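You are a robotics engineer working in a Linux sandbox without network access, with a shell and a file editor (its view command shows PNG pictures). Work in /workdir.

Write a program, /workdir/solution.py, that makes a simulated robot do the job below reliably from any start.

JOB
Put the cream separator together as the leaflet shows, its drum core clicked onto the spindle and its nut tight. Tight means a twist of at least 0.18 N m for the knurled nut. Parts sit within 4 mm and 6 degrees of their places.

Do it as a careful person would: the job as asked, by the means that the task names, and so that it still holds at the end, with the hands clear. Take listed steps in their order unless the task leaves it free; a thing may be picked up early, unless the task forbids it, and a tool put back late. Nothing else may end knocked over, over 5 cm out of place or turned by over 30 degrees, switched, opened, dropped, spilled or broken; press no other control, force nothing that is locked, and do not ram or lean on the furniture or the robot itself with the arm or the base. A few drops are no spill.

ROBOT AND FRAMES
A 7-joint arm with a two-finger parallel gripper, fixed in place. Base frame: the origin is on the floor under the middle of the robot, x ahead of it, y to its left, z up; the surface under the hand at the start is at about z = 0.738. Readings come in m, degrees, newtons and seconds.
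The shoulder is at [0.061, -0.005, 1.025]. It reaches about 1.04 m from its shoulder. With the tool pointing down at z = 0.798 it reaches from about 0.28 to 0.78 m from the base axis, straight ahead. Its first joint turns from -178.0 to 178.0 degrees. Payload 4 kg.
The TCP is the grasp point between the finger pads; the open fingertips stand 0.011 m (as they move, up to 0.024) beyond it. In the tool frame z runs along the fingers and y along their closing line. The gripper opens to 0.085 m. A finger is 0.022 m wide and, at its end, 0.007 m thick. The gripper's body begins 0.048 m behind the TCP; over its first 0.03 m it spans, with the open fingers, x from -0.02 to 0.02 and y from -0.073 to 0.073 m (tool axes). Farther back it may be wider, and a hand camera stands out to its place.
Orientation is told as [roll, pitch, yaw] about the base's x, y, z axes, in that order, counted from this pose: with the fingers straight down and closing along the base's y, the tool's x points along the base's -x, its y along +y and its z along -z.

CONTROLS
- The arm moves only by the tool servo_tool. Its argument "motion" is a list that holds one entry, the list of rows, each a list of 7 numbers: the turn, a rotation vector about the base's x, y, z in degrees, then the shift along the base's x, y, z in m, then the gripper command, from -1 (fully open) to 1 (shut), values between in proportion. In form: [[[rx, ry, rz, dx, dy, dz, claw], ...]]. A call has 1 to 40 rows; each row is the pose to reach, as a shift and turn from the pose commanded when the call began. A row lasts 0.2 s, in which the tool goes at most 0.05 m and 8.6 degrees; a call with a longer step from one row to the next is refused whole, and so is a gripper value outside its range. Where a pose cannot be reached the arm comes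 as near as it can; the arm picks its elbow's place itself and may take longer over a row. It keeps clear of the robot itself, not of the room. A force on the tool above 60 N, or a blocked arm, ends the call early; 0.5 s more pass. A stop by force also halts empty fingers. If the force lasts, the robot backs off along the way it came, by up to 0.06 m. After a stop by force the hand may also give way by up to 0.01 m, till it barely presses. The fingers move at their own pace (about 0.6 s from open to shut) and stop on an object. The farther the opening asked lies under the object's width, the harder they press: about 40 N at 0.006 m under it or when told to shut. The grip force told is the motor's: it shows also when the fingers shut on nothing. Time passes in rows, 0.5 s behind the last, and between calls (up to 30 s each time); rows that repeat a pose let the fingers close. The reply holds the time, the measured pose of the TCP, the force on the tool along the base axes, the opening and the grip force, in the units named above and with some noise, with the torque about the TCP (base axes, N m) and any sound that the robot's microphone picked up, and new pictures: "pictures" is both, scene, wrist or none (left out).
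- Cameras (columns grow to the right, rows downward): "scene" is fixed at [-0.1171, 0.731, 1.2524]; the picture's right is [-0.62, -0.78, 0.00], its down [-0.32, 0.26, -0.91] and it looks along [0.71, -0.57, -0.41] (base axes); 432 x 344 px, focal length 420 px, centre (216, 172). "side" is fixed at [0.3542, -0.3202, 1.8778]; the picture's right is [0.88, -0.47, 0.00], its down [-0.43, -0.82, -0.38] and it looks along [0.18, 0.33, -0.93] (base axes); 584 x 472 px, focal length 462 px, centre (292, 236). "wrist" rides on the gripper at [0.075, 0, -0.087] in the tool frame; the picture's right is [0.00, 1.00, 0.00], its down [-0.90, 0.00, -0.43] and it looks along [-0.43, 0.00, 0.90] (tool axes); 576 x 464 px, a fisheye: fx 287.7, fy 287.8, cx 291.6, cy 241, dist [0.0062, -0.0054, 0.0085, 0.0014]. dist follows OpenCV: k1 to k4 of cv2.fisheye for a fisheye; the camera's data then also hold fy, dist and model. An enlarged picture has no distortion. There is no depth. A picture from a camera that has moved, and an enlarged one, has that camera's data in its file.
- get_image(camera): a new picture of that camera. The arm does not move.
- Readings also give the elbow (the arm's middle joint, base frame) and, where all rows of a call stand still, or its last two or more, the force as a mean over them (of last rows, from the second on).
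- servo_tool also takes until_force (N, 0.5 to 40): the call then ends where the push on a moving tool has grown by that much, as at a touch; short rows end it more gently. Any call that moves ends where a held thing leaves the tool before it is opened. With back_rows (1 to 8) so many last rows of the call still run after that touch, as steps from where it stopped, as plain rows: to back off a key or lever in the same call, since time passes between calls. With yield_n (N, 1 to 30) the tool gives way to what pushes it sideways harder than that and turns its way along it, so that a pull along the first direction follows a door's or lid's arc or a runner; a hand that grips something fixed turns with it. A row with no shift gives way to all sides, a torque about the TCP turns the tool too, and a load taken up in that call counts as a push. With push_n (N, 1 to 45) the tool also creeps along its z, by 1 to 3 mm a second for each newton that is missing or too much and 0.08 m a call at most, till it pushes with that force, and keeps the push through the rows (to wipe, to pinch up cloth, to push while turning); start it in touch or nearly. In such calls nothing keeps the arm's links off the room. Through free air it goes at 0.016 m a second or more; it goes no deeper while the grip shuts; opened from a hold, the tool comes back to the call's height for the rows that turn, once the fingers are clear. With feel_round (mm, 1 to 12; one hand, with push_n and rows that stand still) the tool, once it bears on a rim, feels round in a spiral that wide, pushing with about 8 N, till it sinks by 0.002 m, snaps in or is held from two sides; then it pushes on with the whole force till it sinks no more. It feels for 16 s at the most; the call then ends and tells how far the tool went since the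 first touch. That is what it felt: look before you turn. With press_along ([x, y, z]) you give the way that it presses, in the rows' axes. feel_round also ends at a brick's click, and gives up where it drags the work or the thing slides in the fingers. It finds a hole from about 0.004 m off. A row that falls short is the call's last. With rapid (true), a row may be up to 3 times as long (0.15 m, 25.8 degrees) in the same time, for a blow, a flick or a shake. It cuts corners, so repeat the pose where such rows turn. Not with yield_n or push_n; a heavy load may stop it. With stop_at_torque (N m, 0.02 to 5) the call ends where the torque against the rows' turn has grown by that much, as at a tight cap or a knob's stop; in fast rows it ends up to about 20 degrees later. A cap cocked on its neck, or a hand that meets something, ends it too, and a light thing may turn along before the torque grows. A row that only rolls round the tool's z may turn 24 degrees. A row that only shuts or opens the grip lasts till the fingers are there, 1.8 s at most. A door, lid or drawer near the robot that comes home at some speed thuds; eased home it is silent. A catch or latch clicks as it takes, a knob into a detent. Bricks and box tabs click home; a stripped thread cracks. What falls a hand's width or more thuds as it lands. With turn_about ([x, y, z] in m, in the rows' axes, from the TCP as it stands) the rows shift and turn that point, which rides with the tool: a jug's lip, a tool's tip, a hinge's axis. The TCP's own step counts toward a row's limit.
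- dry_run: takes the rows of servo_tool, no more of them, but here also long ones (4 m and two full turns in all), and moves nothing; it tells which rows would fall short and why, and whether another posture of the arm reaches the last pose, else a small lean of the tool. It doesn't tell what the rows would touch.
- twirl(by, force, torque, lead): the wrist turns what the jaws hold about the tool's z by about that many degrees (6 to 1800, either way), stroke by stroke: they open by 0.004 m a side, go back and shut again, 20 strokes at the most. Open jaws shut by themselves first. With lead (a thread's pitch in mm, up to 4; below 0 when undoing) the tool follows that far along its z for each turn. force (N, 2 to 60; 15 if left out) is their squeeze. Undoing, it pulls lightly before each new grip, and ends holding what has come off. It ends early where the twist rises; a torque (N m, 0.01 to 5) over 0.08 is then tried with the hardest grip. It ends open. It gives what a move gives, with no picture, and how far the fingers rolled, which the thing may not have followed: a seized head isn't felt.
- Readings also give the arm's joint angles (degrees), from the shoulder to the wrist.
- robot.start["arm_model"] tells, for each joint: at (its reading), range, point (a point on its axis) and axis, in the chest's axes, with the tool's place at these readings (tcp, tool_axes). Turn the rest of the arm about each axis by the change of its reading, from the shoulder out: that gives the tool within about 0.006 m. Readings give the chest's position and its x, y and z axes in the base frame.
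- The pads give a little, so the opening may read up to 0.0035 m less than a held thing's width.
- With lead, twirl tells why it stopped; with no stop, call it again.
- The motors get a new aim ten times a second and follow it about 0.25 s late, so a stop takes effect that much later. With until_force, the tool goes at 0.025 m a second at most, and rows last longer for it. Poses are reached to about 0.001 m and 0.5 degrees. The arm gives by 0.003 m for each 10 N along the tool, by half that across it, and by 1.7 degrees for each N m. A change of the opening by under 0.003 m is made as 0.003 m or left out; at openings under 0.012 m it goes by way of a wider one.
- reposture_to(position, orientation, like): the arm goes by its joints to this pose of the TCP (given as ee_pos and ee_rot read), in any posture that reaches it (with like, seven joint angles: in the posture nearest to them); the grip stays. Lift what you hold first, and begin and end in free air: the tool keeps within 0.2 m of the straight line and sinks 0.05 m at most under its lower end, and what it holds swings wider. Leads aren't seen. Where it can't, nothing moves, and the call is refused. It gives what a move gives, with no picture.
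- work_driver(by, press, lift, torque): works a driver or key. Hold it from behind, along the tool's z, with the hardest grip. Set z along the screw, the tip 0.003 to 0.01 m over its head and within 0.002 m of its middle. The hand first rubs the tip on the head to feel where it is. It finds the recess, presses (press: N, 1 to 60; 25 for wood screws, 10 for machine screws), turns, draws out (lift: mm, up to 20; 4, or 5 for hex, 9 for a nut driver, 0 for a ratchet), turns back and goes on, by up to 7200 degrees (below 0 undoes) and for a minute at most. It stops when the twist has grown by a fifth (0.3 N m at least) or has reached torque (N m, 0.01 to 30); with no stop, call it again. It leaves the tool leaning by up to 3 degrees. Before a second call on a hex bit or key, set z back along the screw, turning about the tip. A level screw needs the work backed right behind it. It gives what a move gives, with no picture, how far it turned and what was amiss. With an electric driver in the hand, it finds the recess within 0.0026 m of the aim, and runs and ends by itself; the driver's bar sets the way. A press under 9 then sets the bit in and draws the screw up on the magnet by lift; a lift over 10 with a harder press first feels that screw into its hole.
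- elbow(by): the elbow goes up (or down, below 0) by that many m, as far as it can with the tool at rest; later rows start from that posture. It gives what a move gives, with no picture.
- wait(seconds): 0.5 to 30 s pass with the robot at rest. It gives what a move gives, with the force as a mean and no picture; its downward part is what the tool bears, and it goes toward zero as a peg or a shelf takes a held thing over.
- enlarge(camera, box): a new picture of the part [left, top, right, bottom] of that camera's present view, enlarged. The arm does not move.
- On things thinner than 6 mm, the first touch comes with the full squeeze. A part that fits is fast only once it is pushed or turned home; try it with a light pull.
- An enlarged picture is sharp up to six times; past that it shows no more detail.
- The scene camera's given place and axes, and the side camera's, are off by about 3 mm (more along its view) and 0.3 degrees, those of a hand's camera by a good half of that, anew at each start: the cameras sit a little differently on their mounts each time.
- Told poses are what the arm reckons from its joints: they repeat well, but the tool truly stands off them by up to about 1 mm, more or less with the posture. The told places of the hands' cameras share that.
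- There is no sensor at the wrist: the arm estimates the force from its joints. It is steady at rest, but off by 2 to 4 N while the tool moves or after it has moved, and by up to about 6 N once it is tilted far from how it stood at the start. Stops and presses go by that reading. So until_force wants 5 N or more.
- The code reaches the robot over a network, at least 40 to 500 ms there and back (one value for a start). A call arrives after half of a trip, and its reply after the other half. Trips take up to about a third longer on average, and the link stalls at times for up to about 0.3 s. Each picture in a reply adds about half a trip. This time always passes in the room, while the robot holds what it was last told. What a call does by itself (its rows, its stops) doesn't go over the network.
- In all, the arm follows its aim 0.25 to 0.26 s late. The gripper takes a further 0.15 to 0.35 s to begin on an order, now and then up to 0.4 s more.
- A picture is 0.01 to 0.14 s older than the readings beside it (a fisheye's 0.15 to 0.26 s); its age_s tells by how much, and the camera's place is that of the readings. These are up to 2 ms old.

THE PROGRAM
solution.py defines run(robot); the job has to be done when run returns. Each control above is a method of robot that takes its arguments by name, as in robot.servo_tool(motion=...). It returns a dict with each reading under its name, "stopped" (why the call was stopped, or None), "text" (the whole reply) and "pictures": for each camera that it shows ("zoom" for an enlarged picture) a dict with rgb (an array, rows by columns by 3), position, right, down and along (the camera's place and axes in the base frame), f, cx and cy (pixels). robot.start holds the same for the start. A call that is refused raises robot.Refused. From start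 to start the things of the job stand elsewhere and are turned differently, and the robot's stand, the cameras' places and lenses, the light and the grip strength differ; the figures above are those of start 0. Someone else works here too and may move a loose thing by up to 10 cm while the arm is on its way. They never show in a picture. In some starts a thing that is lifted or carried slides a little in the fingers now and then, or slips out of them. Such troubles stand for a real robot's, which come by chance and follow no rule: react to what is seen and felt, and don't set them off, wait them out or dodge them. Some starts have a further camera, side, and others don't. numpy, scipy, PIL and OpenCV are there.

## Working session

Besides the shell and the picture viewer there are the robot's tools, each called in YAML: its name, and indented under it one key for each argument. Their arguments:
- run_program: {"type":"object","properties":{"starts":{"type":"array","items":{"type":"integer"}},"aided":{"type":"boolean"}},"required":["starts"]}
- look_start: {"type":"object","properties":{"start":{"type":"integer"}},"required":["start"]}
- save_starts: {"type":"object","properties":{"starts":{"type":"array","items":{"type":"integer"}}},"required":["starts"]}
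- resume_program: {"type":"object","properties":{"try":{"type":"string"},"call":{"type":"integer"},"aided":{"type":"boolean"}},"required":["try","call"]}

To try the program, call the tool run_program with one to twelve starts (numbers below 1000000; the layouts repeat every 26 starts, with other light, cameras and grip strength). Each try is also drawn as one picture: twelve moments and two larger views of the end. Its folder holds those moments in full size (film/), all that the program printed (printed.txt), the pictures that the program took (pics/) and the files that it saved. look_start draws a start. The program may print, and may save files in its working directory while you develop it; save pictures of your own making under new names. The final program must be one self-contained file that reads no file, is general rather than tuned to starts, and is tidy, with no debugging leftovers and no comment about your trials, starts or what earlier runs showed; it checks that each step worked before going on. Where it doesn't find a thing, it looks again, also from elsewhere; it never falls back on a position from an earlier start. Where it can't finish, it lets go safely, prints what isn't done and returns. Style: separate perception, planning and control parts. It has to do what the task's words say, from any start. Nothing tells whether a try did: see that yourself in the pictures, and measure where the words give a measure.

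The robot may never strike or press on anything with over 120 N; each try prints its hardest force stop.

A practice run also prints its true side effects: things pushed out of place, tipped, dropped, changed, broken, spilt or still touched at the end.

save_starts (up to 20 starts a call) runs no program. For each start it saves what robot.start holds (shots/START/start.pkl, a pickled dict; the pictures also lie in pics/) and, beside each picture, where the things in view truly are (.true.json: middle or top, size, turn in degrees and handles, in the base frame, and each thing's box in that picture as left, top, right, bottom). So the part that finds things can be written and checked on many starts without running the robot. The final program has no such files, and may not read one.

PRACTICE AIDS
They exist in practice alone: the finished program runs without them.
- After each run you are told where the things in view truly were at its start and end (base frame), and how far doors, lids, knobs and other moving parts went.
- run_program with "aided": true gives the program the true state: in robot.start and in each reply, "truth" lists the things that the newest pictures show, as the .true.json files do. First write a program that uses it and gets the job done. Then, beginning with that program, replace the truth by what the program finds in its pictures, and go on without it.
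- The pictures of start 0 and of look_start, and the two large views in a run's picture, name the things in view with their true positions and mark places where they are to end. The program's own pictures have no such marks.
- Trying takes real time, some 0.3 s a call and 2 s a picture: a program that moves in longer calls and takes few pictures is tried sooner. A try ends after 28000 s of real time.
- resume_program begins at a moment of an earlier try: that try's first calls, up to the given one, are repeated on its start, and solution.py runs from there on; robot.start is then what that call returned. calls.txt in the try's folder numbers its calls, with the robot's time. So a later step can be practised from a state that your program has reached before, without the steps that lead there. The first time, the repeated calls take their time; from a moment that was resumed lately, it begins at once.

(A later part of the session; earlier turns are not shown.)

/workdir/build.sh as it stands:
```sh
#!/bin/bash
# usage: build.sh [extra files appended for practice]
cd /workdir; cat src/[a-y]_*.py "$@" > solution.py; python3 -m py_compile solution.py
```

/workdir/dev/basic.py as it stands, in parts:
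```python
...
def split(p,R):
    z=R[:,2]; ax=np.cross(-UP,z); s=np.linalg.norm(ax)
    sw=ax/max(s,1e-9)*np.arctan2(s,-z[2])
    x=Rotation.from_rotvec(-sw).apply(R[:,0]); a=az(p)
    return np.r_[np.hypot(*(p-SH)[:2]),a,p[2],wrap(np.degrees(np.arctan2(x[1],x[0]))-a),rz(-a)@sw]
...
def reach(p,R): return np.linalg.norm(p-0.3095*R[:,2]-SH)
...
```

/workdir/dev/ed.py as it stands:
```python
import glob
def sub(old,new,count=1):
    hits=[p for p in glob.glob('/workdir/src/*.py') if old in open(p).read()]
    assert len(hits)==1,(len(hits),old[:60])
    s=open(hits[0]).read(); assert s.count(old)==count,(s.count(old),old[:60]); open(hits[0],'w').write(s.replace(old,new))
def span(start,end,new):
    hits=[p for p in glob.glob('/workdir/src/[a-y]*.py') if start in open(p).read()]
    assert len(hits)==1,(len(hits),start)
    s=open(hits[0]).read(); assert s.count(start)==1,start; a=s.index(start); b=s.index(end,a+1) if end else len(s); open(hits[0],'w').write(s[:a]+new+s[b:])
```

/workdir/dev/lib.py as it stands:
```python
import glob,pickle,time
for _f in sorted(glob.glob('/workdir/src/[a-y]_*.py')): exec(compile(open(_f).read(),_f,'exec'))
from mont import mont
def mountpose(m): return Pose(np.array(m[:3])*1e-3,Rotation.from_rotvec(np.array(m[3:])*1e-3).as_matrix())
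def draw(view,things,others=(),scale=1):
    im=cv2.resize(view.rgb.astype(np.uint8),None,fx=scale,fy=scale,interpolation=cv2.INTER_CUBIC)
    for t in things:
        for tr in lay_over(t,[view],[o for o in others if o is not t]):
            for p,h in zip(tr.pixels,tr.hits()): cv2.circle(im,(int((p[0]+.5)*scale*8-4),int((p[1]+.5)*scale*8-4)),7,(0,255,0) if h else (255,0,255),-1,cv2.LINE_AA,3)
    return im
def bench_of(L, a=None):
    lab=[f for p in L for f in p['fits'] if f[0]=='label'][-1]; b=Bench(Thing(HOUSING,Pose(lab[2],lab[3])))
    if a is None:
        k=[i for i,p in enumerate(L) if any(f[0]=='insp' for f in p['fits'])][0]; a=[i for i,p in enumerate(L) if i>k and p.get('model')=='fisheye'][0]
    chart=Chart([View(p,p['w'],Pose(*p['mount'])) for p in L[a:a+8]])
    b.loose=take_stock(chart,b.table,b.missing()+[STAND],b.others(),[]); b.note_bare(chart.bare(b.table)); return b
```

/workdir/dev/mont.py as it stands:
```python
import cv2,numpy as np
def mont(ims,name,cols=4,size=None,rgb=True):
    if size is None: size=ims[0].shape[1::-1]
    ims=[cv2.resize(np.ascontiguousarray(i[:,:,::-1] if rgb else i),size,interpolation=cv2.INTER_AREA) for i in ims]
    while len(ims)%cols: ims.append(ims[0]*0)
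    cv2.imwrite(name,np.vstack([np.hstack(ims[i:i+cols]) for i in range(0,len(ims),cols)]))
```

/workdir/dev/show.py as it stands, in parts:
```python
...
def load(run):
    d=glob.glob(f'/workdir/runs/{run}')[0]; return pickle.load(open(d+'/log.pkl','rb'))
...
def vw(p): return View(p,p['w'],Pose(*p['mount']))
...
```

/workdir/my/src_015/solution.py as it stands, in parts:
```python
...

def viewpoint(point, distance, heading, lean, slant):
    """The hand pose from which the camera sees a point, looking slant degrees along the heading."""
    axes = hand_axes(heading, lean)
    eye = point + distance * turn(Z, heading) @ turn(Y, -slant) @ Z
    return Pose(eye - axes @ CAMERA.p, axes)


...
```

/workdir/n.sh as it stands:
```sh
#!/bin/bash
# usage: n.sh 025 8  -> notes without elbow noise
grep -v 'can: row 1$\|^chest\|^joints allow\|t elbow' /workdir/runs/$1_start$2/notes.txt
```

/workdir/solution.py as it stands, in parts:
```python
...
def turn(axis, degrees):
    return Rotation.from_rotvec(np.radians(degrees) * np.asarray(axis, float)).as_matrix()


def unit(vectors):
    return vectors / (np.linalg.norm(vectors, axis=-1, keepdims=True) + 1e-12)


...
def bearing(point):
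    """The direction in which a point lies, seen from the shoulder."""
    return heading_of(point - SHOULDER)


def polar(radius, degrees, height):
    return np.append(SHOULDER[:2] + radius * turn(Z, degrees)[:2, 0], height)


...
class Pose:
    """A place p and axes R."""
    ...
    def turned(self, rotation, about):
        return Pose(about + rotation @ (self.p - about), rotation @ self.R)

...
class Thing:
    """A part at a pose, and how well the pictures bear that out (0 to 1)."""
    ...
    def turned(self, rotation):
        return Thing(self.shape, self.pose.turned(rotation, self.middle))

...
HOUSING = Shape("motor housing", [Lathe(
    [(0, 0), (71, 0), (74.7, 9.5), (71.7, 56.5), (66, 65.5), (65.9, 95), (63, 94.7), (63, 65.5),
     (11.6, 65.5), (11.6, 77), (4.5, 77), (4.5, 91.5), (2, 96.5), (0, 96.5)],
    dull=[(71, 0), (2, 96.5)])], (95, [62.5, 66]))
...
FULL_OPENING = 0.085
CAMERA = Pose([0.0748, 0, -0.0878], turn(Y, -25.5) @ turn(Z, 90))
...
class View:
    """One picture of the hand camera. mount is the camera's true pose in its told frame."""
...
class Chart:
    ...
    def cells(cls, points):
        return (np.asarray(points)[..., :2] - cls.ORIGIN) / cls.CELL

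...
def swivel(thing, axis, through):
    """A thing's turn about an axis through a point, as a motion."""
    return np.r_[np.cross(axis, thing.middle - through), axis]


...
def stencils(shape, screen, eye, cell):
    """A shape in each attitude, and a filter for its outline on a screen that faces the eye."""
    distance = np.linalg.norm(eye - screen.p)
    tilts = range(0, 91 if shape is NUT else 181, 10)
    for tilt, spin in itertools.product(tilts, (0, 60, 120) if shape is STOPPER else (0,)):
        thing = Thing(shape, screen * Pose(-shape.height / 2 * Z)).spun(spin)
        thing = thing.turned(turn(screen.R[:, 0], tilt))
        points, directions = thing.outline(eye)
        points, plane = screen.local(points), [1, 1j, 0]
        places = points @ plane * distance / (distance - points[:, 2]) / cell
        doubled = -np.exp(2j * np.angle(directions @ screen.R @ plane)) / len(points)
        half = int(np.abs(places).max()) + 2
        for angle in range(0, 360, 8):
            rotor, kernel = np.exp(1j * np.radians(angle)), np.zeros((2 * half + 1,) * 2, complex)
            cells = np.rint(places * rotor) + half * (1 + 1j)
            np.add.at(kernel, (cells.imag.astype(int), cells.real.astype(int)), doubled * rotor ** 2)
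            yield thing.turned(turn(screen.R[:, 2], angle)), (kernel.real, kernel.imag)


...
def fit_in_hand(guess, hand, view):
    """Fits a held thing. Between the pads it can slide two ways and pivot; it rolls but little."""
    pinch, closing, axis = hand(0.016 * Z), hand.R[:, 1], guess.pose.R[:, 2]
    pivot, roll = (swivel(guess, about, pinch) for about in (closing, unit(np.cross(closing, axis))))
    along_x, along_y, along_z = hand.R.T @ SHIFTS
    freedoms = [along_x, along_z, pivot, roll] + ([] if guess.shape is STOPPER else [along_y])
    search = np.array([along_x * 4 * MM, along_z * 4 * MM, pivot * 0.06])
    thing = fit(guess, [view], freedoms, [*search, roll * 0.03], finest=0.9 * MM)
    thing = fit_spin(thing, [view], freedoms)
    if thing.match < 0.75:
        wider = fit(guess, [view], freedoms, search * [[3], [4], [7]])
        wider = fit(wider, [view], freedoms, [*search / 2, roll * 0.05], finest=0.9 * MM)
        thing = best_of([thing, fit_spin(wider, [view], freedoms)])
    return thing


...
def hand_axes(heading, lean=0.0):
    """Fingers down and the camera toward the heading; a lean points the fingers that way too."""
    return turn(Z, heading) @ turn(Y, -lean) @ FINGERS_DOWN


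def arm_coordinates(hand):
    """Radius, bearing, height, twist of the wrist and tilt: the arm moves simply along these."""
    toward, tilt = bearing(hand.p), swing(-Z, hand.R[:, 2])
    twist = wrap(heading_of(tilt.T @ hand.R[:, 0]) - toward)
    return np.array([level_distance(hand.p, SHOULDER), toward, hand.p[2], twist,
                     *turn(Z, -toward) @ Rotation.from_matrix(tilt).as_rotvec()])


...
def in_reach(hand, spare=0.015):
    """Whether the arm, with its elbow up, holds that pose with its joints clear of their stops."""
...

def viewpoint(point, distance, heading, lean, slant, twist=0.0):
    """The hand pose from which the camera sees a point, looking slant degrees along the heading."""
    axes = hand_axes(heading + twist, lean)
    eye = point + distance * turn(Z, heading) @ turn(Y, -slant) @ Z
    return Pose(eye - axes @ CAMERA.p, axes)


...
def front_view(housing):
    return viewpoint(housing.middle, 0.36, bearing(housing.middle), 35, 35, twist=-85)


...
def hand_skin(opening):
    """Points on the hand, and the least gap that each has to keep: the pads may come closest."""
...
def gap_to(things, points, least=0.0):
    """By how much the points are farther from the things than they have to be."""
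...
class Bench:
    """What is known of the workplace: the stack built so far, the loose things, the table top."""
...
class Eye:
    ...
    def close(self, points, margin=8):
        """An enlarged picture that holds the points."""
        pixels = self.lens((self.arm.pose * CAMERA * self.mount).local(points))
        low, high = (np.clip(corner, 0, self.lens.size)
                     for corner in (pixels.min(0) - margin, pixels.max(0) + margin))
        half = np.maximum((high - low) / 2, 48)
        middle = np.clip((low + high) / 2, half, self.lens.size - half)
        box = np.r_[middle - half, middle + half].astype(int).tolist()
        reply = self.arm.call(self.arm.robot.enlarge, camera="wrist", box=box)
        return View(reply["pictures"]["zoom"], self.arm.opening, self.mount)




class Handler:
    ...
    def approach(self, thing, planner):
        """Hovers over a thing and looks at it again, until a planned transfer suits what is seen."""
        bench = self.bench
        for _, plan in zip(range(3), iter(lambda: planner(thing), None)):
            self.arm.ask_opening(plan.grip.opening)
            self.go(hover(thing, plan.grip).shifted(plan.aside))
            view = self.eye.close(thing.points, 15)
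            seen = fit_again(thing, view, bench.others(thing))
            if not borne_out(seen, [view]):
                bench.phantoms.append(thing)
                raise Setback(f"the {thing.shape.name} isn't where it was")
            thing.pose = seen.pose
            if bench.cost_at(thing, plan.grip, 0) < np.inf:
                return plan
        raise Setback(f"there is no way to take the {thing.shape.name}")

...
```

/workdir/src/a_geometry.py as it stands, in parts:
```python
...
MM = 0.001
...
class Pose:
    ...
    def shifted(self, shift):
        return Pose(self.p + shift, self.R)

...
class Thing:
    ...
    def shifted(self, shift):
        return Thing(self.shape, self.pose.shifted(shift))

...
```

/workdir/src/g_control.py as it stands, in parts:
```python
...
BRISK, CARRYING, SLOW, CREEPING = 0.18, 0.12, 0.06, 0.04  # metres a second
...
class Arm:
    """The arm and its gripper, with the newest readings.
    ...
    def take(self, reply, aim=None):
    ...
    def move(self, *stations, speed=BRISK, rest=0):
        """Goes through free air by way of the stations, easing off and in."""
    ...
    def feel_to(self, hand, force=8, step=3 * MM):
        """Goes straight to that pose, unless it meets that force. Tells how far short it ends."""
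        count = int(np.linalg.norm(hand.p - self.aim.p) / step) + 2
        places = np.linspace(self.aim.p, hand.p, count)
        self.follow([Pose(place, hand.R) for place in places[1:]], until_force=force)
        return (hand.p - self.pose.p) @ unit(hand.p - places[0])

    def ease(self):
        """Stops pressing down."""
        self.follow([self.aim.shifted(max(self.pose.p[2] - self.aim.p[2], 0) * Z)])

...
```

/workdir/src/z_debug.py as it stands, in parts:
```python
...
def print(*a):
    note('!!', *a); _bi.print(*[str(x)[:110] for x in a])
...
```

```bash
cd /workdir/dev && cat showm.py show.py && python3 showm.py 480 fit 032s25:68,69 032s8:76,77
```

```text
from show import *
# usage: showm.py size raw|fit run:idx,idx run:idx ...
size=int(sys.argv[1]); ims=[]
for a in sys.argv[3:]:
    run,idx=a.split(':'); L=load(run.replace('s','_start'))
    for i in map(int,idx.split(',')):
        p=L[i]
        im=draw(vw(p),[Thing(SH[f[1]],Pose(f[2],f[3])) for f in p['fits'][-1:] if sys.argv[2]=='fit'])
        im=cv2.copyMakeBorder(im,0,576-im.shape[0],0,576-im.shape[1],0)
        cv2.putText(im,f"{run} {i} "+' '.join('%s %.2f'%(f[0],f[4]) for f in p['fits'][-1:]),(5,28),0,1,(255,255,0),2); ims.append(im)
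    del L
mont(ims,'/workdir/my/t.jpg',min(len(ims),1800//size),(size,size))
from lib import *
import sys
def load(run):
    d=glob.glob(f'/workdir/runs/{run}')[0]; return pickle.load(open(d+'/log.pkl','rb'))
SH={s.name:s for s in list(globals().values()) if isinstance(s,Shape)}
def vw(p): return View(p,p['w'],Pose(*p['mount']))
if __name__=='__main__':
    L=load(sys.argv[1]); ims=[]; sel=sys.argv[2].split(','); size=int(sys.argv[3]) if len(sys.argv)>3 else 320
    for i,p in enumerate(L):
        if str(i) in sel or any(f[0] in sel for f in p['fits']):
            im=draw(vw(p),[Thing(SH[f[1]],Pose(f[2],f[3])) for f in p['fits'][-1:] if len(sys.argv)<5])
            im=cv2.copyMakeBorder(im,0,576-im.shape[0],0,576-im.shape[1],0)
            cv2.putText(im,f"{i} "+' '.join('%s %.2f'%(f[0],f[4]) for f in p['fits'][-1:]),(5,28),0,1,(255,255,0),2); ims.append(im)
    mont(ims,'/workdir/my/t.jpg',min(len(ims),1800//size),(size,size))
```

View /workdir/my/t.jpg

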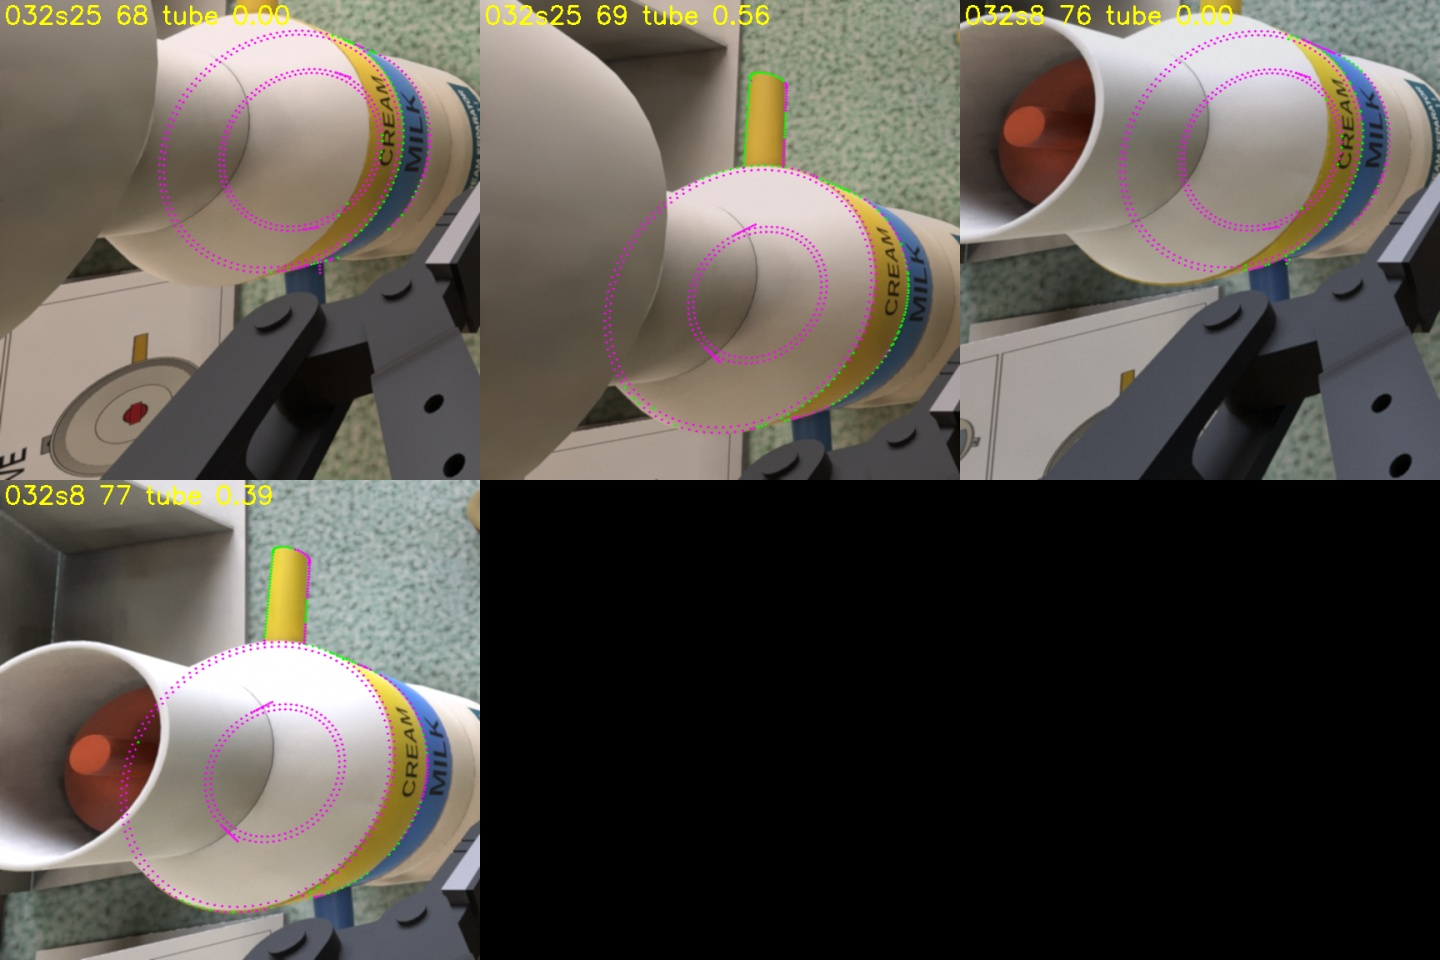

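```bash
cd /workdir/dev && cat lib.py && cat > _t.py <<'E'
from show import *
L=load('032_start25'); b=bench_of(L); seat=b.seats[7]
ims=[]
for i in (54,55,57,58,59,65,66,67):
    v=vw(L[i]); im=draw(v,[seat]); im=cv2.copyMakeBorder(im,0,576-im.shape[0],0,576-im.shape[1],0); cv2.putText(im,str(i),(5,28),0,1,(255,255,0),2); ims.append(im)
mont(ims,'/workdir/my/t.jpg',4,(420,420))
E
python3 _t.py; grep -n '' /workdir/runs/032_start25/calls.txt | awk 'NR<4' | cut -c1-200
```

```text
import glob,pickle,time
for _f in sorted(glob.glob('/workdir/src/[a-y]_*.py')): exec(compile(open(_f).read(),_f,'exec'))
from mont import mont
def mountpose(m): return Pose(np.array(m[:3])*1e-3,Rotation.from_rotvec(np.array(m[3:])*1e-3).as_matrix())
def draw(view,things,others=(),scale=1):
    im=cv2.resize(view.rgb.astype(np.uint8),None,fx=scale,fy=scale,interpolation=cv2.INTER_CUBIC)
    for t in things:
        for tr in lay_over(t,[view],[o for o in others if o is not t]):
            for p,h in zip(tr.pixels,tr.hits()): cv2.circle(im,(int((p[0]+.5)*scale*8-4),int((p[1]+.5)*scale*8-4)),7,(0,255,0) if h else (255,0,255),-1,cv2.LINE_AA,3)
    return im
def bench_of(L, a=None):
    lab=[f for p in L for f in p['fits'] if f[0]=='label'][-1]; b=Bench(Thing(HOUSING,Pose(lab[2],lab[3])))
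    if a is None:
        k=[i for i,p in enumerate(L) if any(f[0]=='insp' for f in p['fits'])][0]; a=[i for i,p in enumerate(L) if i>k and p.get('model')=='fisheye'][0]
    chart=Chart([View(p,p['w'],Pose(*p['mount'])) for p in L[a:a+8]])
    b.loose=take_stock(chart,b.table,b.missing()+[STAND],b.others(),[]); b.note_bare(chart.bare(b.table)); return b
1:1 7.5 s reposture_to
2:2 8.5 s servo_tool
3:3 8.5 s get_image
```

View /workdir/my/t.jpg

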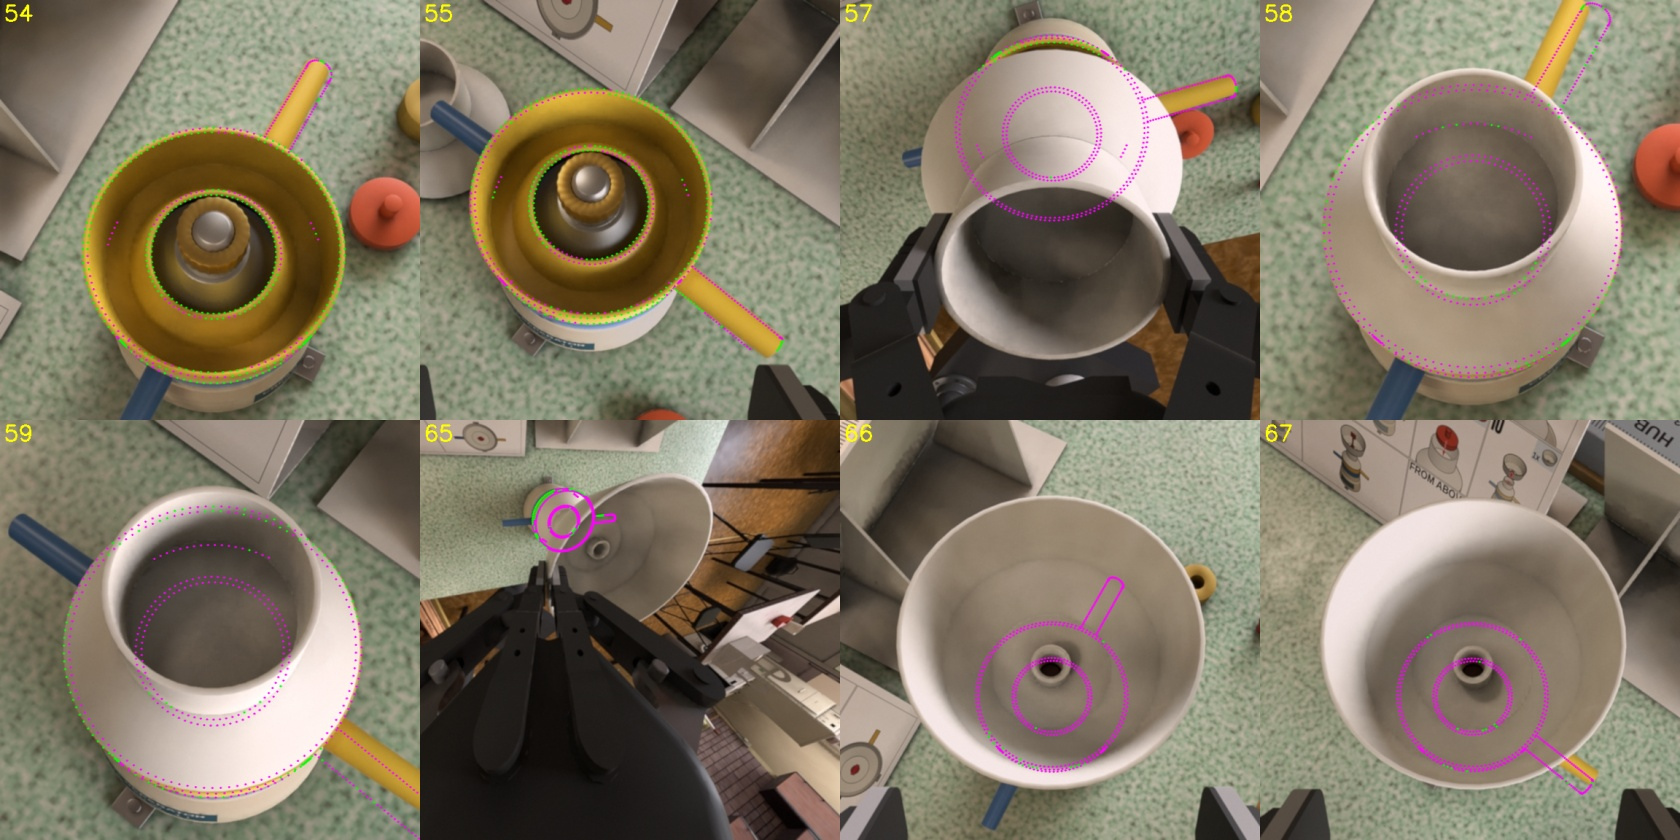

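```bash
cd /workdir && ls runs/032_start29; for d in runs/02[235]_* runs/032_*; do echo -n "$d: "; grep -h '^  tube\|insp cream spout\|insp milk spout' $d/notes.txt | awk '/tube/{printf "T%s ", $3} /insp/{for(i=1;i<=NF;i++) if($i=="yaw") printf "%s%s ", substr($2,1,1), $(i+1)}' | cut -c1-200; echo; done; ./n.sh 032 8 | grep -n 't 95[0-9]' | head -3; grep ' 95[5-9]\.' runs/032_start8/calls.txt
```

```text
calls.txt
film
film.png
log.pkl
notes.txt
pics
printed.txt
solution.py
runs/022_start15: m-0.21 c-0.28 m-0.19 c-0.02 T0.43 T-0.22 T0.52 T-0.10 

runs/022_start23: m0.28 c0.25 T0.54 T-0.66 T0.66 T-0.81 

runs/023_start11: m0.01 c0.61 T-0.09 T0.31 T-0.12 T0.15 

runs/023_start18: m-0.24 m0.21 m-0.03 c-0.11 T0.13 T0.27 T0.16 T0.15 

runs/023_start20: m-0.12 c0.40 T0.93 T-0.02 T0.89 T0.32 

runs/023_start25: m0.18 c-0.64 T0.06 T-0.28 T0.37 T-0.15 T0.27 T-0.14 T0.21 T-0.15 T0.20 T-0.31 T0.46 T0.09 

runs/023_start5: m-0.34 c-0.55 T2.53 T3.41 T2.59 T3.44 

runs/023_start8: 
runs/025_start12: m0.24 c-0.04 T0.50 T-0.13 T0.81 T-0.04 

runs/025_start25: m-0.40 c0.28 T0.11 T-0.12 T-0.08 T0.05 T-0.09 T0.00 T0.14 T-0.12 T-0.08 T-0.27 T-0.39 T0.04 T0.08 T0.10 T-0.08 T-0.03 T-0.09 T0.07 T-0.15 T0.14 

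runs/025_start26: m-0.09 c-0.36 T0.40 T-0.56 T0.32 T-0.51 

runs/025_start27: m-0.18 c-0.42 T-0.10 T1.14 T-0.12 T1.01 

runs/025_start28: m0.17 c0.04 T-1.01 T0.89 T-1.26 T0.96 T-1.00 T1.04 T-0.99 T1.12 T-3.39 T-4.72 c11.13 T0.25 c-0.03 T0.32 T-0.17 T0.44 T-0.19 

runs/025_start29: m0.03 c0.03 m0.02 c-0.00 m0.04 c-0.40 m0.01 c-0.57 m0.01 c-0.00 m0.01 c0.00 m-0.02 

runs/025_start44: m-0.15 m-0.47 m-0.33 m0.24 c-0.25 T-0.06 T-0.40 T-0.18 T-0.27 T-0.09 T-0.32 T-0.15 T-0.28 T0.05 T-0.22 

runs/025_start8: m-0.74 m-0.19 c0.12 T0.13 T-0.33 T0.09 T-0.29 T-0.91 T-1.39 T-0.89 T-1.57 T-0.86 T-1.73 T-0.85 T-1.65 T-0.99 T-1.52 T-0.97 T-1.50 T-0.90 T-1.70 T-0.77 T-1.76 T-1.52 T-3.78 T-1.35 T-3.90 T-1.54 T-3.80 

runs/032_start25: m0.40 c0.79 T0.00 T5.02 c3.19 T0.00 c-0.00 T0.00 T0.89 T0.00 T1.04 

runs/032_start29: m0.18 c1.90 T0.00 T-2.57 T0.00 T-2.88 

runs/032_start8: m-0.12 c0.09 T0.00 T0.23 T0.00 T0.14 T0.00 T-0.01 

307:    t 951.20 n 2  p [684.9 -62.0 1082.8] err [-0.2 -1.1 4.5] F [0.9 1.7 4.6] w 0.0  
308:    t 952.50 n 2  p [685.2 -61.1 1081.9] err [0.1 -0.2 7.6] F [0.7 0.6 8.8] w 0.0  
309:    t 953.70 n 2  p [685.1 -61.5 1077.2] err [-0.0 -0.6 6.9] F [-0.4 0.6 9.5] w 0.0  
377 956.1 s servo_tool
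378 957.3 s servo_tool
379 958.6 s servo_tool
380 959.9 s servo_tool
```

```bash
cd /workdir && for s in "032 25" "032 29" "025 26" "025 27" "025 12"; do echo == $s; ./n.sh $s | awk '/insp red stopper/{n++} n==1' | grep 'w 0.0' | cut -c1-120 | awk '{print $2,$4,$8,$12,$16,$19,$20,$21}' | tr '\n' '|'; echo; done; for s in "032 25" "032 29" "032 8"; do echo == $s; ./n.sh $s | awk '/held/{h++} /insp drum core/{if(h)n++} n==1' | grep 'w 0.0' | cut -c1-120 | awk '{print $2,$4,$8,$12,$16,$19,$20,$21}' | tr '\n' '|'; echo; done
```

```text
== 032 25
1036.10 13 1104.8] 0.6] 0.3]   |1037.60 5 1085.3] -0.9] 2.0]   |1038.60 2 1082.1] 3.9] 6.7]   |1039.50 2 1082.0] 7.8] 12.5]   |1040.50 2 1081.8] 11.6] 17.9]   |1041.40 2 1078.7] 12.5] 18.4]   |1042.40 2 1074.7] 12.5] 19.2]   |1043.30 2 1071.9] 13.7] 20.1]   |1044.30 2 1068.4] 14.2] 21.1]   |1045.20 2 1067.7] 17.5] 25.5]   |1047.40 8 1104.3] 0.1] -0.9]   |
== 032 29
851.80 12 1119.3] 0.2] 0.0]   |853.70 5 1102.2] 1.1] 0.3]   |854.90 2 1097.5] 4.4] 5.8]   |856.10 2 1097.5] 8.4] 10.6]   |857.40 2 1097.2] 12.1] 15.1]   |858.70 2 1095.9] 14.8] 17.7]   |859.90 2 1094.7] 17.6] 21.0]   |861.20 2 1091.2] 18.1] 21.3]   |862.40 2 1087.5] 18.4] 21.3]   |863.70 2 1083.1] 18.0] 21.1]   |864.90 2 1082.8] 21.7] 25.6]   |867.40 8 1119.3] 0.2] -0.7]   |
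== 025 26
852.20 12 1102.6] -0.6] 0.0]   |854.10 5 1085.8] 0.6] 0.3]   |855.40 2 1081.1] 3.9] 5.6]   |856.60 2 1081.0] 7.8] 10.6]   |857.90 2 1080.7] 11.5] 14.7]   |859.30 2 1079.1] 13.9] 17.8]   |860.50 2 1077.1] 15.9] 20.8]   |861.80 2 1073.1] 15.9] 20.7]   |863.00 2 1068.9] 15.7] 21.2]   |864.40 2 1066.2] 17.0] 22.5]   |865.60 2 1066.1] 20.9] 27.6]   |868.10 8 1102.7] -0.5] -0.7]   |
== 025 27
785.70 13 1111.2] 0.1] -1.6]   |787.30 5 1093.1] 0.0] 1.5]   |788.20 2 1090.1] 5.0] 8.2]   |789.20 2 1090.0] 8.9] 13.0]   |790.10 2 1089.6] 12.5] 17.9]   |791.10 2 1086.5] 13.4] 19.0]   |792.00 2 1083.4] 14.3] 18.6]   |793.00 2 1080.8] 15.7] 21.2]   |793.90 2 1076.7] 15.6] 21.9]   |794.90 2 1075.4] 18.3] 24.1]   |797.10 8 1111.3] 0.2] 0.4]   |
== 025 12
red 74 tilt m    |712.00 12 1101.3] -0.4] 1.1]   |713.50 5 1084.0] 0.3] 1.4]   |714.50 2 1080.5] 4.8] 7.2]   |715.50 2 1080.5] 8.8] 10.7]   |716.40 2 1080.5] 12.8] 17.0]   |717.50 2 1076.5] 12.8] 16.8]   |718.50 2 1073.4] 13.7] 17.0]   |719.50 2 1071.6] 15.9] 19.7]   |720.40 2 1067.8] 16.1] 20.4]   |721.30 2 1066.0] 18.3] 22.8]   |723.50 8 1101.5] -0.2] 0.3]   |
== 032 25
drum 20 tilt m    |122.30 13 952.2] 0.3] 0.6]   |123.90 5 934.1] 0.2] 0.8]   |124.80 2 930.9] 5.0] 7.5]   |125.80 2 930.8] 8.9] 14.7]   |126.80 2 929.8] 11.9] 20.0] HEARD snap |127.70 2 929.7] 15.8] 26.0]   |129.70 7 952.1] 0.2] -0.7]   |
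== 032 29
145.20 13 966.5] -0.5] 1.3]   |147.10 5 949.2] 0.2] 1.6]   |148.40 2 944.6] 3.6] 5.8]   |149.60 2 944.6] 7.6] 10.9]   |150.80 2 944.5] 11.5] 16.3]   |152.10 2 944.4] 15.4] 19.7]   |153.30 2 943.5] 18.5] 25.3] HEARD snap |154.60 2 943.5] 22.5] 30.5]   |156.80 7 966.8] -0.2] 0.2]   |
== 032 8
147.80 13 952.2] -0.1] 3.3]   |149.70 5 934.7] 0.4] 0.8]   |150.90 2 930.4] 4.1] 6.1]   |152.10 2 930.3] 8.0] 11.2]   |153.30 2 930.3] 12.0] 16.9]   |154.60 2 930.2] 15.9] 22.1]   |155.80 2 929.7] 19.4] 25.4]   |157.00 2 929.1] 22.8] 31.2] HEARD snap |158.20 2 929.1] 26.8] 36.4]   |160.70 8 952.6] 0.3] 0.4]   |
```

```bash
cd /workdir && cat > my/probe4.py <<'E'


def run(robot):
    arm = Arm(robot); arm.claw = 1.0
    def look(tag):
        tr = robot.get_image(camera='scene')['truth']
        tr = tr if isinstance(tr, list) else sum(tr.values(), [])
        _bi.print(tag, np.round(arm.pose.p * 1e3, 1), arm.force, *['%s %.1f,%.1f,%.1f %d' % (t['name'].split()[-1][:2], *[1e3 * c for c in t['centre']], t['yaw']) for t in tr if t['name'].split()[-1] in ('stopper', 'hopper')])
    _bi.print(robot.start['text'][:600])
    rows = [[0,0,0,0,0,z*1e-3,1] for z in (2.5, 8.3, 16.7, 25, 33.3, 41.7, 47.5, 50)]
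    r = robot.servo_tool(motion=[rows]); arm.take(r); _bi.print(r['text'][:700]); look('up')
E
./build.sh src/z_debug.py my/probe4.py
```

```text
(no output)
```

resume_program:
  try: "032_start8"
  call: 379
  aided: true

```text
start 8: the program ran to its end; ended at 962 s after 2 calls; force stops 0; side effects: none; picture: runs/033_start8/film.png
truly, at the start (base frame, m): cone disc middle [0.549, -0.187, 0.749], turned -171.0 degrees; cone disc middle [0.54, -0.311, 0.749], turned 91.0 degrees; cone disc middle [0.593, -0.403, 0.749], turned 7.0 degrees; drum hood middle [0.53, -0.095, 0.769], turned -81.0 degrees; milk spout middle [0.484, 0.159, 0.75], turned 103.0 degrees; cream spout middle [0.769, -0.442, 0.75], turned 11.0 degrees; float chamber middle [0.668, 0.099, 0.77], turned -94.0 degrees; orange float middle [0.495, -0.003, 0.747], turned 110.0 degrees; milk hopper middle [0.638, 0.304, 0.773], turned -81.0 degrees; red stopper middle [0.619, -0.128, 0.783], turned 100.0 degrees; drum core middle [0.759, -0.158, 0.781], turned -33.0 degrees; knurled nut middle [0.566, -0.579, 0.74], turned 57.0 degrees
truly, at the end (base frame, m): cone disc middle [0.68, -0.062, 0.86], turned -162.0 degrees; cone disc middle [0.68, -0.061, 0.836], turned 114.0 degrees; cone disc middle [0.68, -0.062, 0.848], turned 31.0 degrees; drum hood middle [0.68, -0.062, 0.855], turned -72.0 degrees; milk spout middle [0.676, -0.031, 0.839], turned 99.0 degrees; cream spout middle [0.685, -0.092, 0.865], turned -81.0 degrees; float chamber middle [0.68, -0.061, 0.911], turned -175.0 degrees; orange float middle [0.68, -0.061, 0.925], turned 104.0 degrees; milk hopper middle [0.68, -0.061, 0.98], turned -100.0 degrees; red stopper middle [0.681, -0.061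, 0.994], turned 99.0 degrees; drum core middle [0.68, -0.062, 0.859], turned 22.0 degrees; knurled nut middle [0.68, -0.062, 0.895], turned 82.0 degrees; wiring chart middle [0.944, -0.181, 0.856], turned 99.0 degrees
t: 958.6
ee_pos: [0.6851, -0.0616, 1.0683]
ee_rot: [0.1, 8.8, 174.3]
contact_force: [-1.4, -0.1, 17.5]
ft_torque: [0.28, -0.01, 0.0]
gripper_width: 0.0
finger_force: 30.9
joint angles: [-0.1, 39.6, 14.4, 46.3, -9.8, 86.2, 4.8]
elbow: [0.33, -0.0061, 1.3481]
joints allow a turn about the tool's z of: [190.0, -180.0]
chest position: [-0.0003, -0.0001, 1.0247]
chest axes: [[1.0, 0.0, 0.0004], [0.0, 1.0, 0.0], [-0.0004, 0.0, 1.0]]
t: 961.0
ee_pos: [0.6849, -0.0613, 1.1041]
ee_rot: [0.0, 8.0, 174.2]
contact_force: [0.1, 1.0, -0.5]
ft_torque: [0.12, 0.1, -0.28]
gripper_width: 0.0
finger_force: 32.6
joint angles: [-1.2, 41.4, 14.2, 36.0, -10.1, 95.3, 3.9]
elbow: [0.339, -0.0111, 1.3388]
joints allow a turn about the tool's z of: [190.0, -180.0]
chest position: [0.0001, -0.0001, 1.0247]
chest axes: [[1.0, 0.0, 0.0], [0.0, 1.0, 0.0], [0.0, 0.0, 1.0]]
up [ 684.9  -61.3 1104.1] [ 0.1  1.  -0.5] ho 680.0,-61.0,980.0 -100 st 681.0,-61.0,994.0 99
```

```bash
cd /workdir && grep -h '^housing' runs/032_*/notes.txt runs/025_start{25,29,8}/notes.txt; ./n.sh 032 29 | cut -c1-150 | awk '/plan cream spout n 8/{f=1} f' | grep -v '^    t' | head -24; cd dev; python3 - <<'E'
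from show import *
for r in ('032_start25','032_start29','032_start8','025_start25','025_start29','025_start8'):
    L=load(r); print(r,[i for i,p in enumerate(L) if any(f[0]=='label' for f in p['fits'])], np.round(L[-1]['mount'][0]*1e3,2), np.round(Rotation.from_matrix(L[-1]['mount'][1]).as_rotvec()*1e3,2)); del L
E
python3 showm.py 420 fit 032s25:2,3 032s29:2,3
```

```text
housing [478.5 332.9 734.4] -130.00 0.44 1.00
housing [677.0 108.6 748.5] -147.00 0.76 1.00
housing [680.0 -61.2 734.8] -171.00 0.55 1.00
housing [478.2 333.1 734.3] -128.00 1.03 1.00
housing [676.9 108.5 748.6] -148.00 1.01 1.00
housing [679.9 -61.4 734.2] -170.00 1.05 1.00
plan cream spout n 8 None cpu 0.20
stopover cream spout tilt 0.00 r0.90 tw-12 lean45 -> r0.69 tw-11 lean45 [722.8 -254.4 764.6] tilt 0.00 w 5.00 cost 3.77 cpu 1.20
  seen 51 [-0.4 -0.5 0.1] 0.00 m 0.86
  held 52 [-0.6 0.4 -2.0] [0.3 0.4 0.2] m 0.85
plan cream spout n 8 r0.74 tw-35 lean10 -> r0.56 tw99 lean10 aside [0.0 0.0 0.0] cost 1.60 cpu 0.23
  seen 53 [1.1 -0.5 0.3] 0.00 m 0.87
  held 54 [0.4 -0.3 -0.4] [2.6 -0.3 0.5] m 0.75
  insp cream spout 55 [-0.3 0.1 -0.0] tilt 0.05 yaw 1.90 m 0.82 cpu 0.39
plan float chamber n 9 r0.61 tw63 lean0 -> r0.63 tw-7 lean0 aside [-7.7 18.5 0.0] cost 2.26 cpu 0.26
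  seen 57 [0.3 0.1 0.6] 0.00 m 0.96
  held 58 [-0.1 -0.2 0.4] [0.1 -0.2 -0.0] m 0.88
  insp float chamber 59 [-0.4 0.4 -0.2] tilt 0.08 yaw -0.00 m 0.85 cpu 0.15
plan orange float n 10 r0.50 tw46 lean30 -> r0.62 tw-7 lean30 aside [0.0 0.0 0.0] cost 2.65 cpu 0.63
  seen 61 [0.3 0.2 0.0] 0.00 m 0.99
  held 62 [0.1 -0.2 0.2] [0.3 -0.3 0.2] m 1.00
  insp orange float 63 [-0.3 0.1 0.6] tilt 0.49 yaw 0.00 m 0.96 cpu 0.09
plan red stopper n 12 r0.53 tw65 lean20 -> r0.62 tw23 lean20 aside [0.0 0.0 0.0] cost 1.99 cpu 0.14
plan milk hopper n 11 r0.59 tw-6 lean14 -> r0.62 tw1 lean14 aside [0.0 0.0 0.0] cost 0.47 cpu 0.27
  seen 65 [0.6 0.4 0.3] 0.00 m 0.95
  held 66 [-1.4 0.7 -0.3] [-0.0 0.2 0.0] m 0.79
  insp milk hopper 67 [-0.3 0.6 -0.5] tilt 0.21 yaw 0.00 m 0.97 cpu 0.14
  tube 69 0.00 m 0.00
  tube 70 -2.57 m 0.36
  peer 71 [0.0 0.0 0.0]
032_start25 [2] [-0.28 -0.75 -2.56] [1.77 2.14 1.25]
032_start29 [2] [-0.18 -2.11 -0.06] [-1.22  1.69  1.15]
032_start8 [2] [ 0.84 -0.59 -2.4 ] [-0.42 -1.66 -1.33]
025_start25 [6] [-0.36 -0.9  -2.61] [-0.11  2.82  1.29]
025_start29 [2] [-0.16 -1.98 -0.14] [-0.57  1.6   1.13]
025_start8 [2] [ 0.77 -0.53 -2.1 ] [ 0.83 -0.55 -1.16]
```

View /workdir/my/t.jpg

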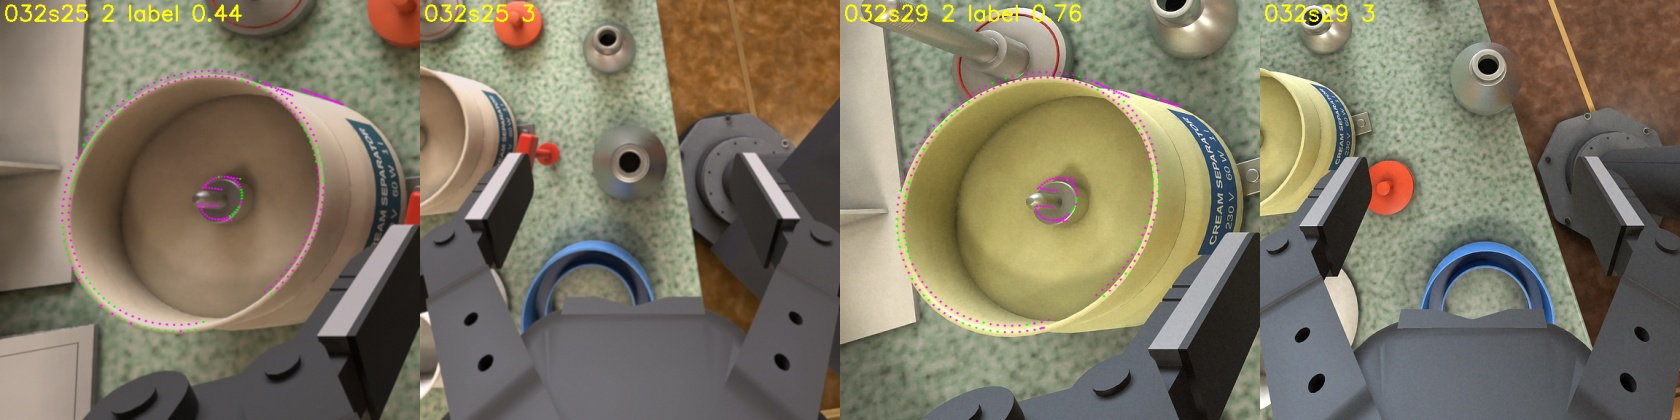

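```bash
cd /workdir && grep -A3 'def front_view' runs/025_start25/solution.py; grep -h '^housing' runs/0*/notes.txt | awk '{gsub(/[\[\]]/,""); printf "%.0f ", sqrt(($2-60)^2+$3^2)}'; echo; cd dev; cat > _t.py <<'E'
from lib import *
for dist in (0.30,0.36):
 for slant,lean in ((35,35),(35,22),(30,30),(30,17)):
  for roll in (0,40,70,100,130):
    row=''
    for r in (0.48,0.50,0.53,0.56,0.6,0.64,0.68,0.72):
        h=Thing(HOUSING,Pose(polar(r,20,.738)))
        hand=viewpoint(h.middle,dist,20,lean,slant)
        eye=hand(CAMERA.p); hand=hand.turned(turn(unit(h.middle-eye),roll),eye)
        row+='Y' if in_reach(hand) else '.'
    b=Bench(h); skin,least=hand_skin(FULL_OPENING)
    print(dist,slant,lean,roll,row,'gap %.0f'%(1e3*gap_to(b.seats,hand(skin))),'low %.0f'%(1e3*(hand(skin)[:,2].min()-.738)), np.round(arm_coordinates(hand)[3:],2))
E
python3 _t.py
```

```text
def front_view(housing):
    return viewpoint(housing.middle, 0.36, bearing(housing.middle), 35, 35)


603 603 627 603 535 627 593 603 585 546 598 639 537 627 625 538 572 557 623 642 626 650 604 608 577 567 523 542 595 618 593 650 595 650 595 598 535 567 535 538 623 639 535 602 586 537 626 535 623 535 626 623 
0.3 35 35 0 ........ gap 1000 low 164 [ 0.   -0.   -0.61  0.  ]
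0.3 35 35 40 ........ gap 1000 low 157 [-44.98  -0.05  -0.61   0.  ]
0.3 35 35 70 .......Y gap 50 low 169 [-7.694e+01 -7.000e-02 -6.100e-01  0.000e+00]
0.3 35 35 100 ..YYYYYY gap 6 low 191 [-1.069e+02 -7.000e-02 -6.100e-01  0.000e+00]
0.3 35 35 130 ...YYYYY gap 0 low 214 [-1.3513e+02 -5.0000e-02 -6.1000e-01  0.0000e+00]
0.3 35 22 0 ....YYYY gap 1000 low 170 [ 0.   -0.   -0.38  0.  ]
0.3 35 22 40 ...YYYYY gap 1000 low 166 [-43.84   0.1   -0.45   0.  ]
0.3 35 22 70 ...YYYYY gap 1000 low 183 [-74.99   0.14  -0.55   0.  ]
0.3 35 22 100 .....YYY gap 22 low 207 [-104.56    0.14   -0.67    0.  ]
0.3 35 22 130 .......Y gap 9 low 236 [-1.3314e+02  1.1000e-01 -7.7000e-01  0.0000e+00]
0.3 30 30 0 ......YY gap 1000 low 180 [ 0.    0.   -0.52  0.  ]
0.3 30 30 40 ....YYYY gap 1000 low 173 [-4.487e+01 -4.000e-02 -5.200e-01  0.000e+00]
0.3 30 30 70 .YYYYYYY gap 31 low 184 [-7.677e+01 -6.000e-02 -5.200e-01  0.000e+00]
0.3 30 30 100 YYYYYYYY gap -1 low 203 [-1.0672e+02 -6.0000e-02 -5.2000e-01  0.0000e+00]
0.3 30 30 130 YYYYYYYY gap 14 low 224 [-1.35e+02 -5.00e-02 -5.20e-01  0.00e+00]
0.3 30 17 0 .YYYYYYY gap 1000 low 188 [ 0.  -0.  -0.3  0. ]
0.3 30 17 40 .YYYYYYY gap 1000 low 185 [-44.06   0.11  -0.36   0.  ]
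0.3 30 17 70 YYYYYYYY gap 1000 low 199 [-75.33   0.15  -0.47   0.  ]
0.3 30 17 100 YYYYYYYY gap 10 low 220 [-104.93    0.15   -0.58    0.  ]
0.3 30 17 130 YYYYYYYY gap 24 low 245 [-1.3344e+02  1.1000e-01 -6.8000e-01  0.0000e+00]
0.36 35 35 0 ........ gap 1000 low 213 [ 0.   -0.   -0.61  0.  ]
0.36 35 35 40 ....Y.YY gap 1000 low 206 [-45.31  -0.06  -0.61   0.  ]
0.36 35 35 70 ...YYYYY gap 1000 low 218 [-77.38  -0.08  -0.61   0.  ]
0.36 35 35 100 YYYYYYYY gap 1000 low 240 [-1.0731e+02 -8.0000e-02 -6.1000e-01  0.0000e+00]
0.36 35 35 130 .YYYYYYY gap 21 low 264 [-1.3543e+02 -6.0000e-02 -6.1000e-01  0.0000e+00]
0.36 35 22 0 ...YYYYY gap 1000 low 219 [ 0.   -0.   -0.38  0.  ]
0.36 35 22 40 ...YYYYY gap 1000 low 215 [-44.29   0.1   -0.45   0.  ]
0.36 35 22 70 ..YYYYYY gap 1000 low 232 [-75.56   0.13  -0.55   0.  ]
0.36 35 22 100 ..YYYYYY gap 1000 low 256 [-105.08    0.13   -0.67    0.  ]
0.36 35 22 130 .YYYYYYY gap 44 low 285 [-1.335e+02  1.000e-01 -7.700e-01  0.000e+00]
0.36 30 30 0 ...YYYYY gap 1000 low 232 [ 0.   -0.   -0.52  0.  ]
0.36 30 30 40 ..YYYYYY gap 1000 low 225 [-45.14  -0.05  -0.52   0.  ]
0.36 30 30 70 YYYYYYYY gap 1000 low 236 [-7.713e+01 -7.000e-02 -5.200e-01  0.000e+00]
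0.36 30 30 100 YYYYYYYY gap 22 low 255 [-1.0706e+02 -6.0000e-02 -5.2000e-01  0.0000e+00]
0.36 30 30 130 YYYYYYYY gap 29 low 276 [-1.3523e+02 -5.0000e-02 -5.2000e-01  0.0000e+00]
0.36 30 17 0 YYYYYYYY gap 1000 low 240 [ 0.  -0.  -0.3  0. ]
0.36 30 17 40 YYYYYYYY gap 1000 low 237 [-44.42   0.11  -0.36   0.  ]
0.36 30 17 70 YYYYYYYY gap 1000 low 251 [-75.79   0.15  -0.47   0.  ]
0.36 30 17 100 YYYYYYYY gap 1000 low 272 [-105.35    0.15   -0.58    0.  ]
0.36 30 17 130 YYYYYYYY gap 49 low 297 [-1.3373e+02  1.1000e-01 -6.8000e-01  0.0000e+00]
```

```bash
cd /workdir/dev && cat > _e.py <<'E'
from ed import *
sub('''def viewpoint(point, distance, heading, lean, slant, twist=0.0):''','''def viewpoint(point, distance, heading, lean, slant):''')
sub('axes = hand_axes(heading + twist, lean)','axes = hand_axes(heading, lean)')
sub('''    return viewpoint(housing.middle, 0.36, bearing(housing.middle), 35, 35, twist=-85)
''','''    """The flattest view of the housing's front that is in reach."""
    hands = [viewpoint(housing.middle, 0.36, bearing(housing.middle), slant - 13, slant)
             for slant in (36, 34, 32, 30, 28)]
    return next(filter(in_reach, hands), hands[-1])
''')
sub('''            np.add.at(kernel, (cells.imag.astype(int), cells.real.astype(int)), doubled * rotor ** 2)
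''','''            rows, columns = cells.imag.astype(int), cells.real.astype(int)
            np.add.at(kernel, (rows, columns), doubled * rotor ** 2)
''')
sub('''    pivot, roll = (swivel(guess, about, pinch) for about in (closing, unit(np.cross(closing, axis))))
''','''    pivot, roll = swivel(guess, closing, pinch), swivel(guess, unit(np.cross(closing, axis)), pinch)
''')
sub('''        """Hovers over a thing and looks at it again, until a planned transfer suits what is seen."""''','''        """Hovers over a thing and looks at it again, until a plan suits what is seen."""''')
sub('''        return View(reply["pictures"]["zoom"], self.arm.opening, self.mount)


''','''        return View(reply["pictures"]["zoom"], self.arm.opening, self.mount)
''')
E
python3 _e.py; cd ..; ./build.sh; awk 'length>100{print FILENAME":"FNR": "length}' src/[a-y]*.py; grep -n -B4 -A2 'class Handler' solution.py
```

```text
1721-        reply = self.arm.call(self.arm.robot.enlarge, camera="wrist", box=box)
1722-        return View(reply["pictures"]["zoom"], self.arm.opening, self.mount)
1723-
1724-
1725:class Handler:
1726-    """Takes, carries, sets down and fastens the parts."""
1727-
```

```bash
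cd /workdir && grep ' 5\(79\|8[0-9]\)\.' runs/032_start25/calls.txt; cat > my/probe4.py <<'E'


def run(robot):
    arm = Arm(robot); arm.claw = 1.0
    def look(tag):
        tr = robot.get_image(camera='scene')['truth']
        tr = tr if isinstance(tr, list) else sum(tr.values(), [])
        _bi.print(tag, np.round(arm.pose.p * 1e3, 1), arm.force, *['%s %.0f,%.0f,%.0f %s' % (t['name'].split()[0][:2], *[1e3 * c for c in t['centre']], t['yaw']) for t in tr if t['name'].split()[-1] in ('spout', 'chamber')])
    top = arm.aim
    look('start')
    for k, (dx, dy) in enumerate([(0, 0), (0, 0), (0.7, 0), (0, 0.7), (-0.7, 0), (0, -0.7)]):
        t = top.shifted(np.array([dx, dy, 0]) * MM)
        arm.move(t.shifted(-0.035 * Z), speed=CREEPING)
        arm.feel_to(t.shifted(-0.046 * Z)); look('%d above' % k)
        arm.feel_to(t.shifted(-0.050 * Z)); look('%d pressed' % k)
        arm.ease()
        arm.move(t.shifted(-0.035 * Z), speed=CREEPING)
E
./build.sh src/z_debug.py my/probe4.py
```

```text
238 579.1 s servo_tool
239 579.2 s enlarge
240 581.0 s servo_tool
241 585.0 s servo_tool
242 585.7 s servo_tool
243 586.7 s servo_tool
244 588.8 s servo_tool
245 589.7 s elbow
```

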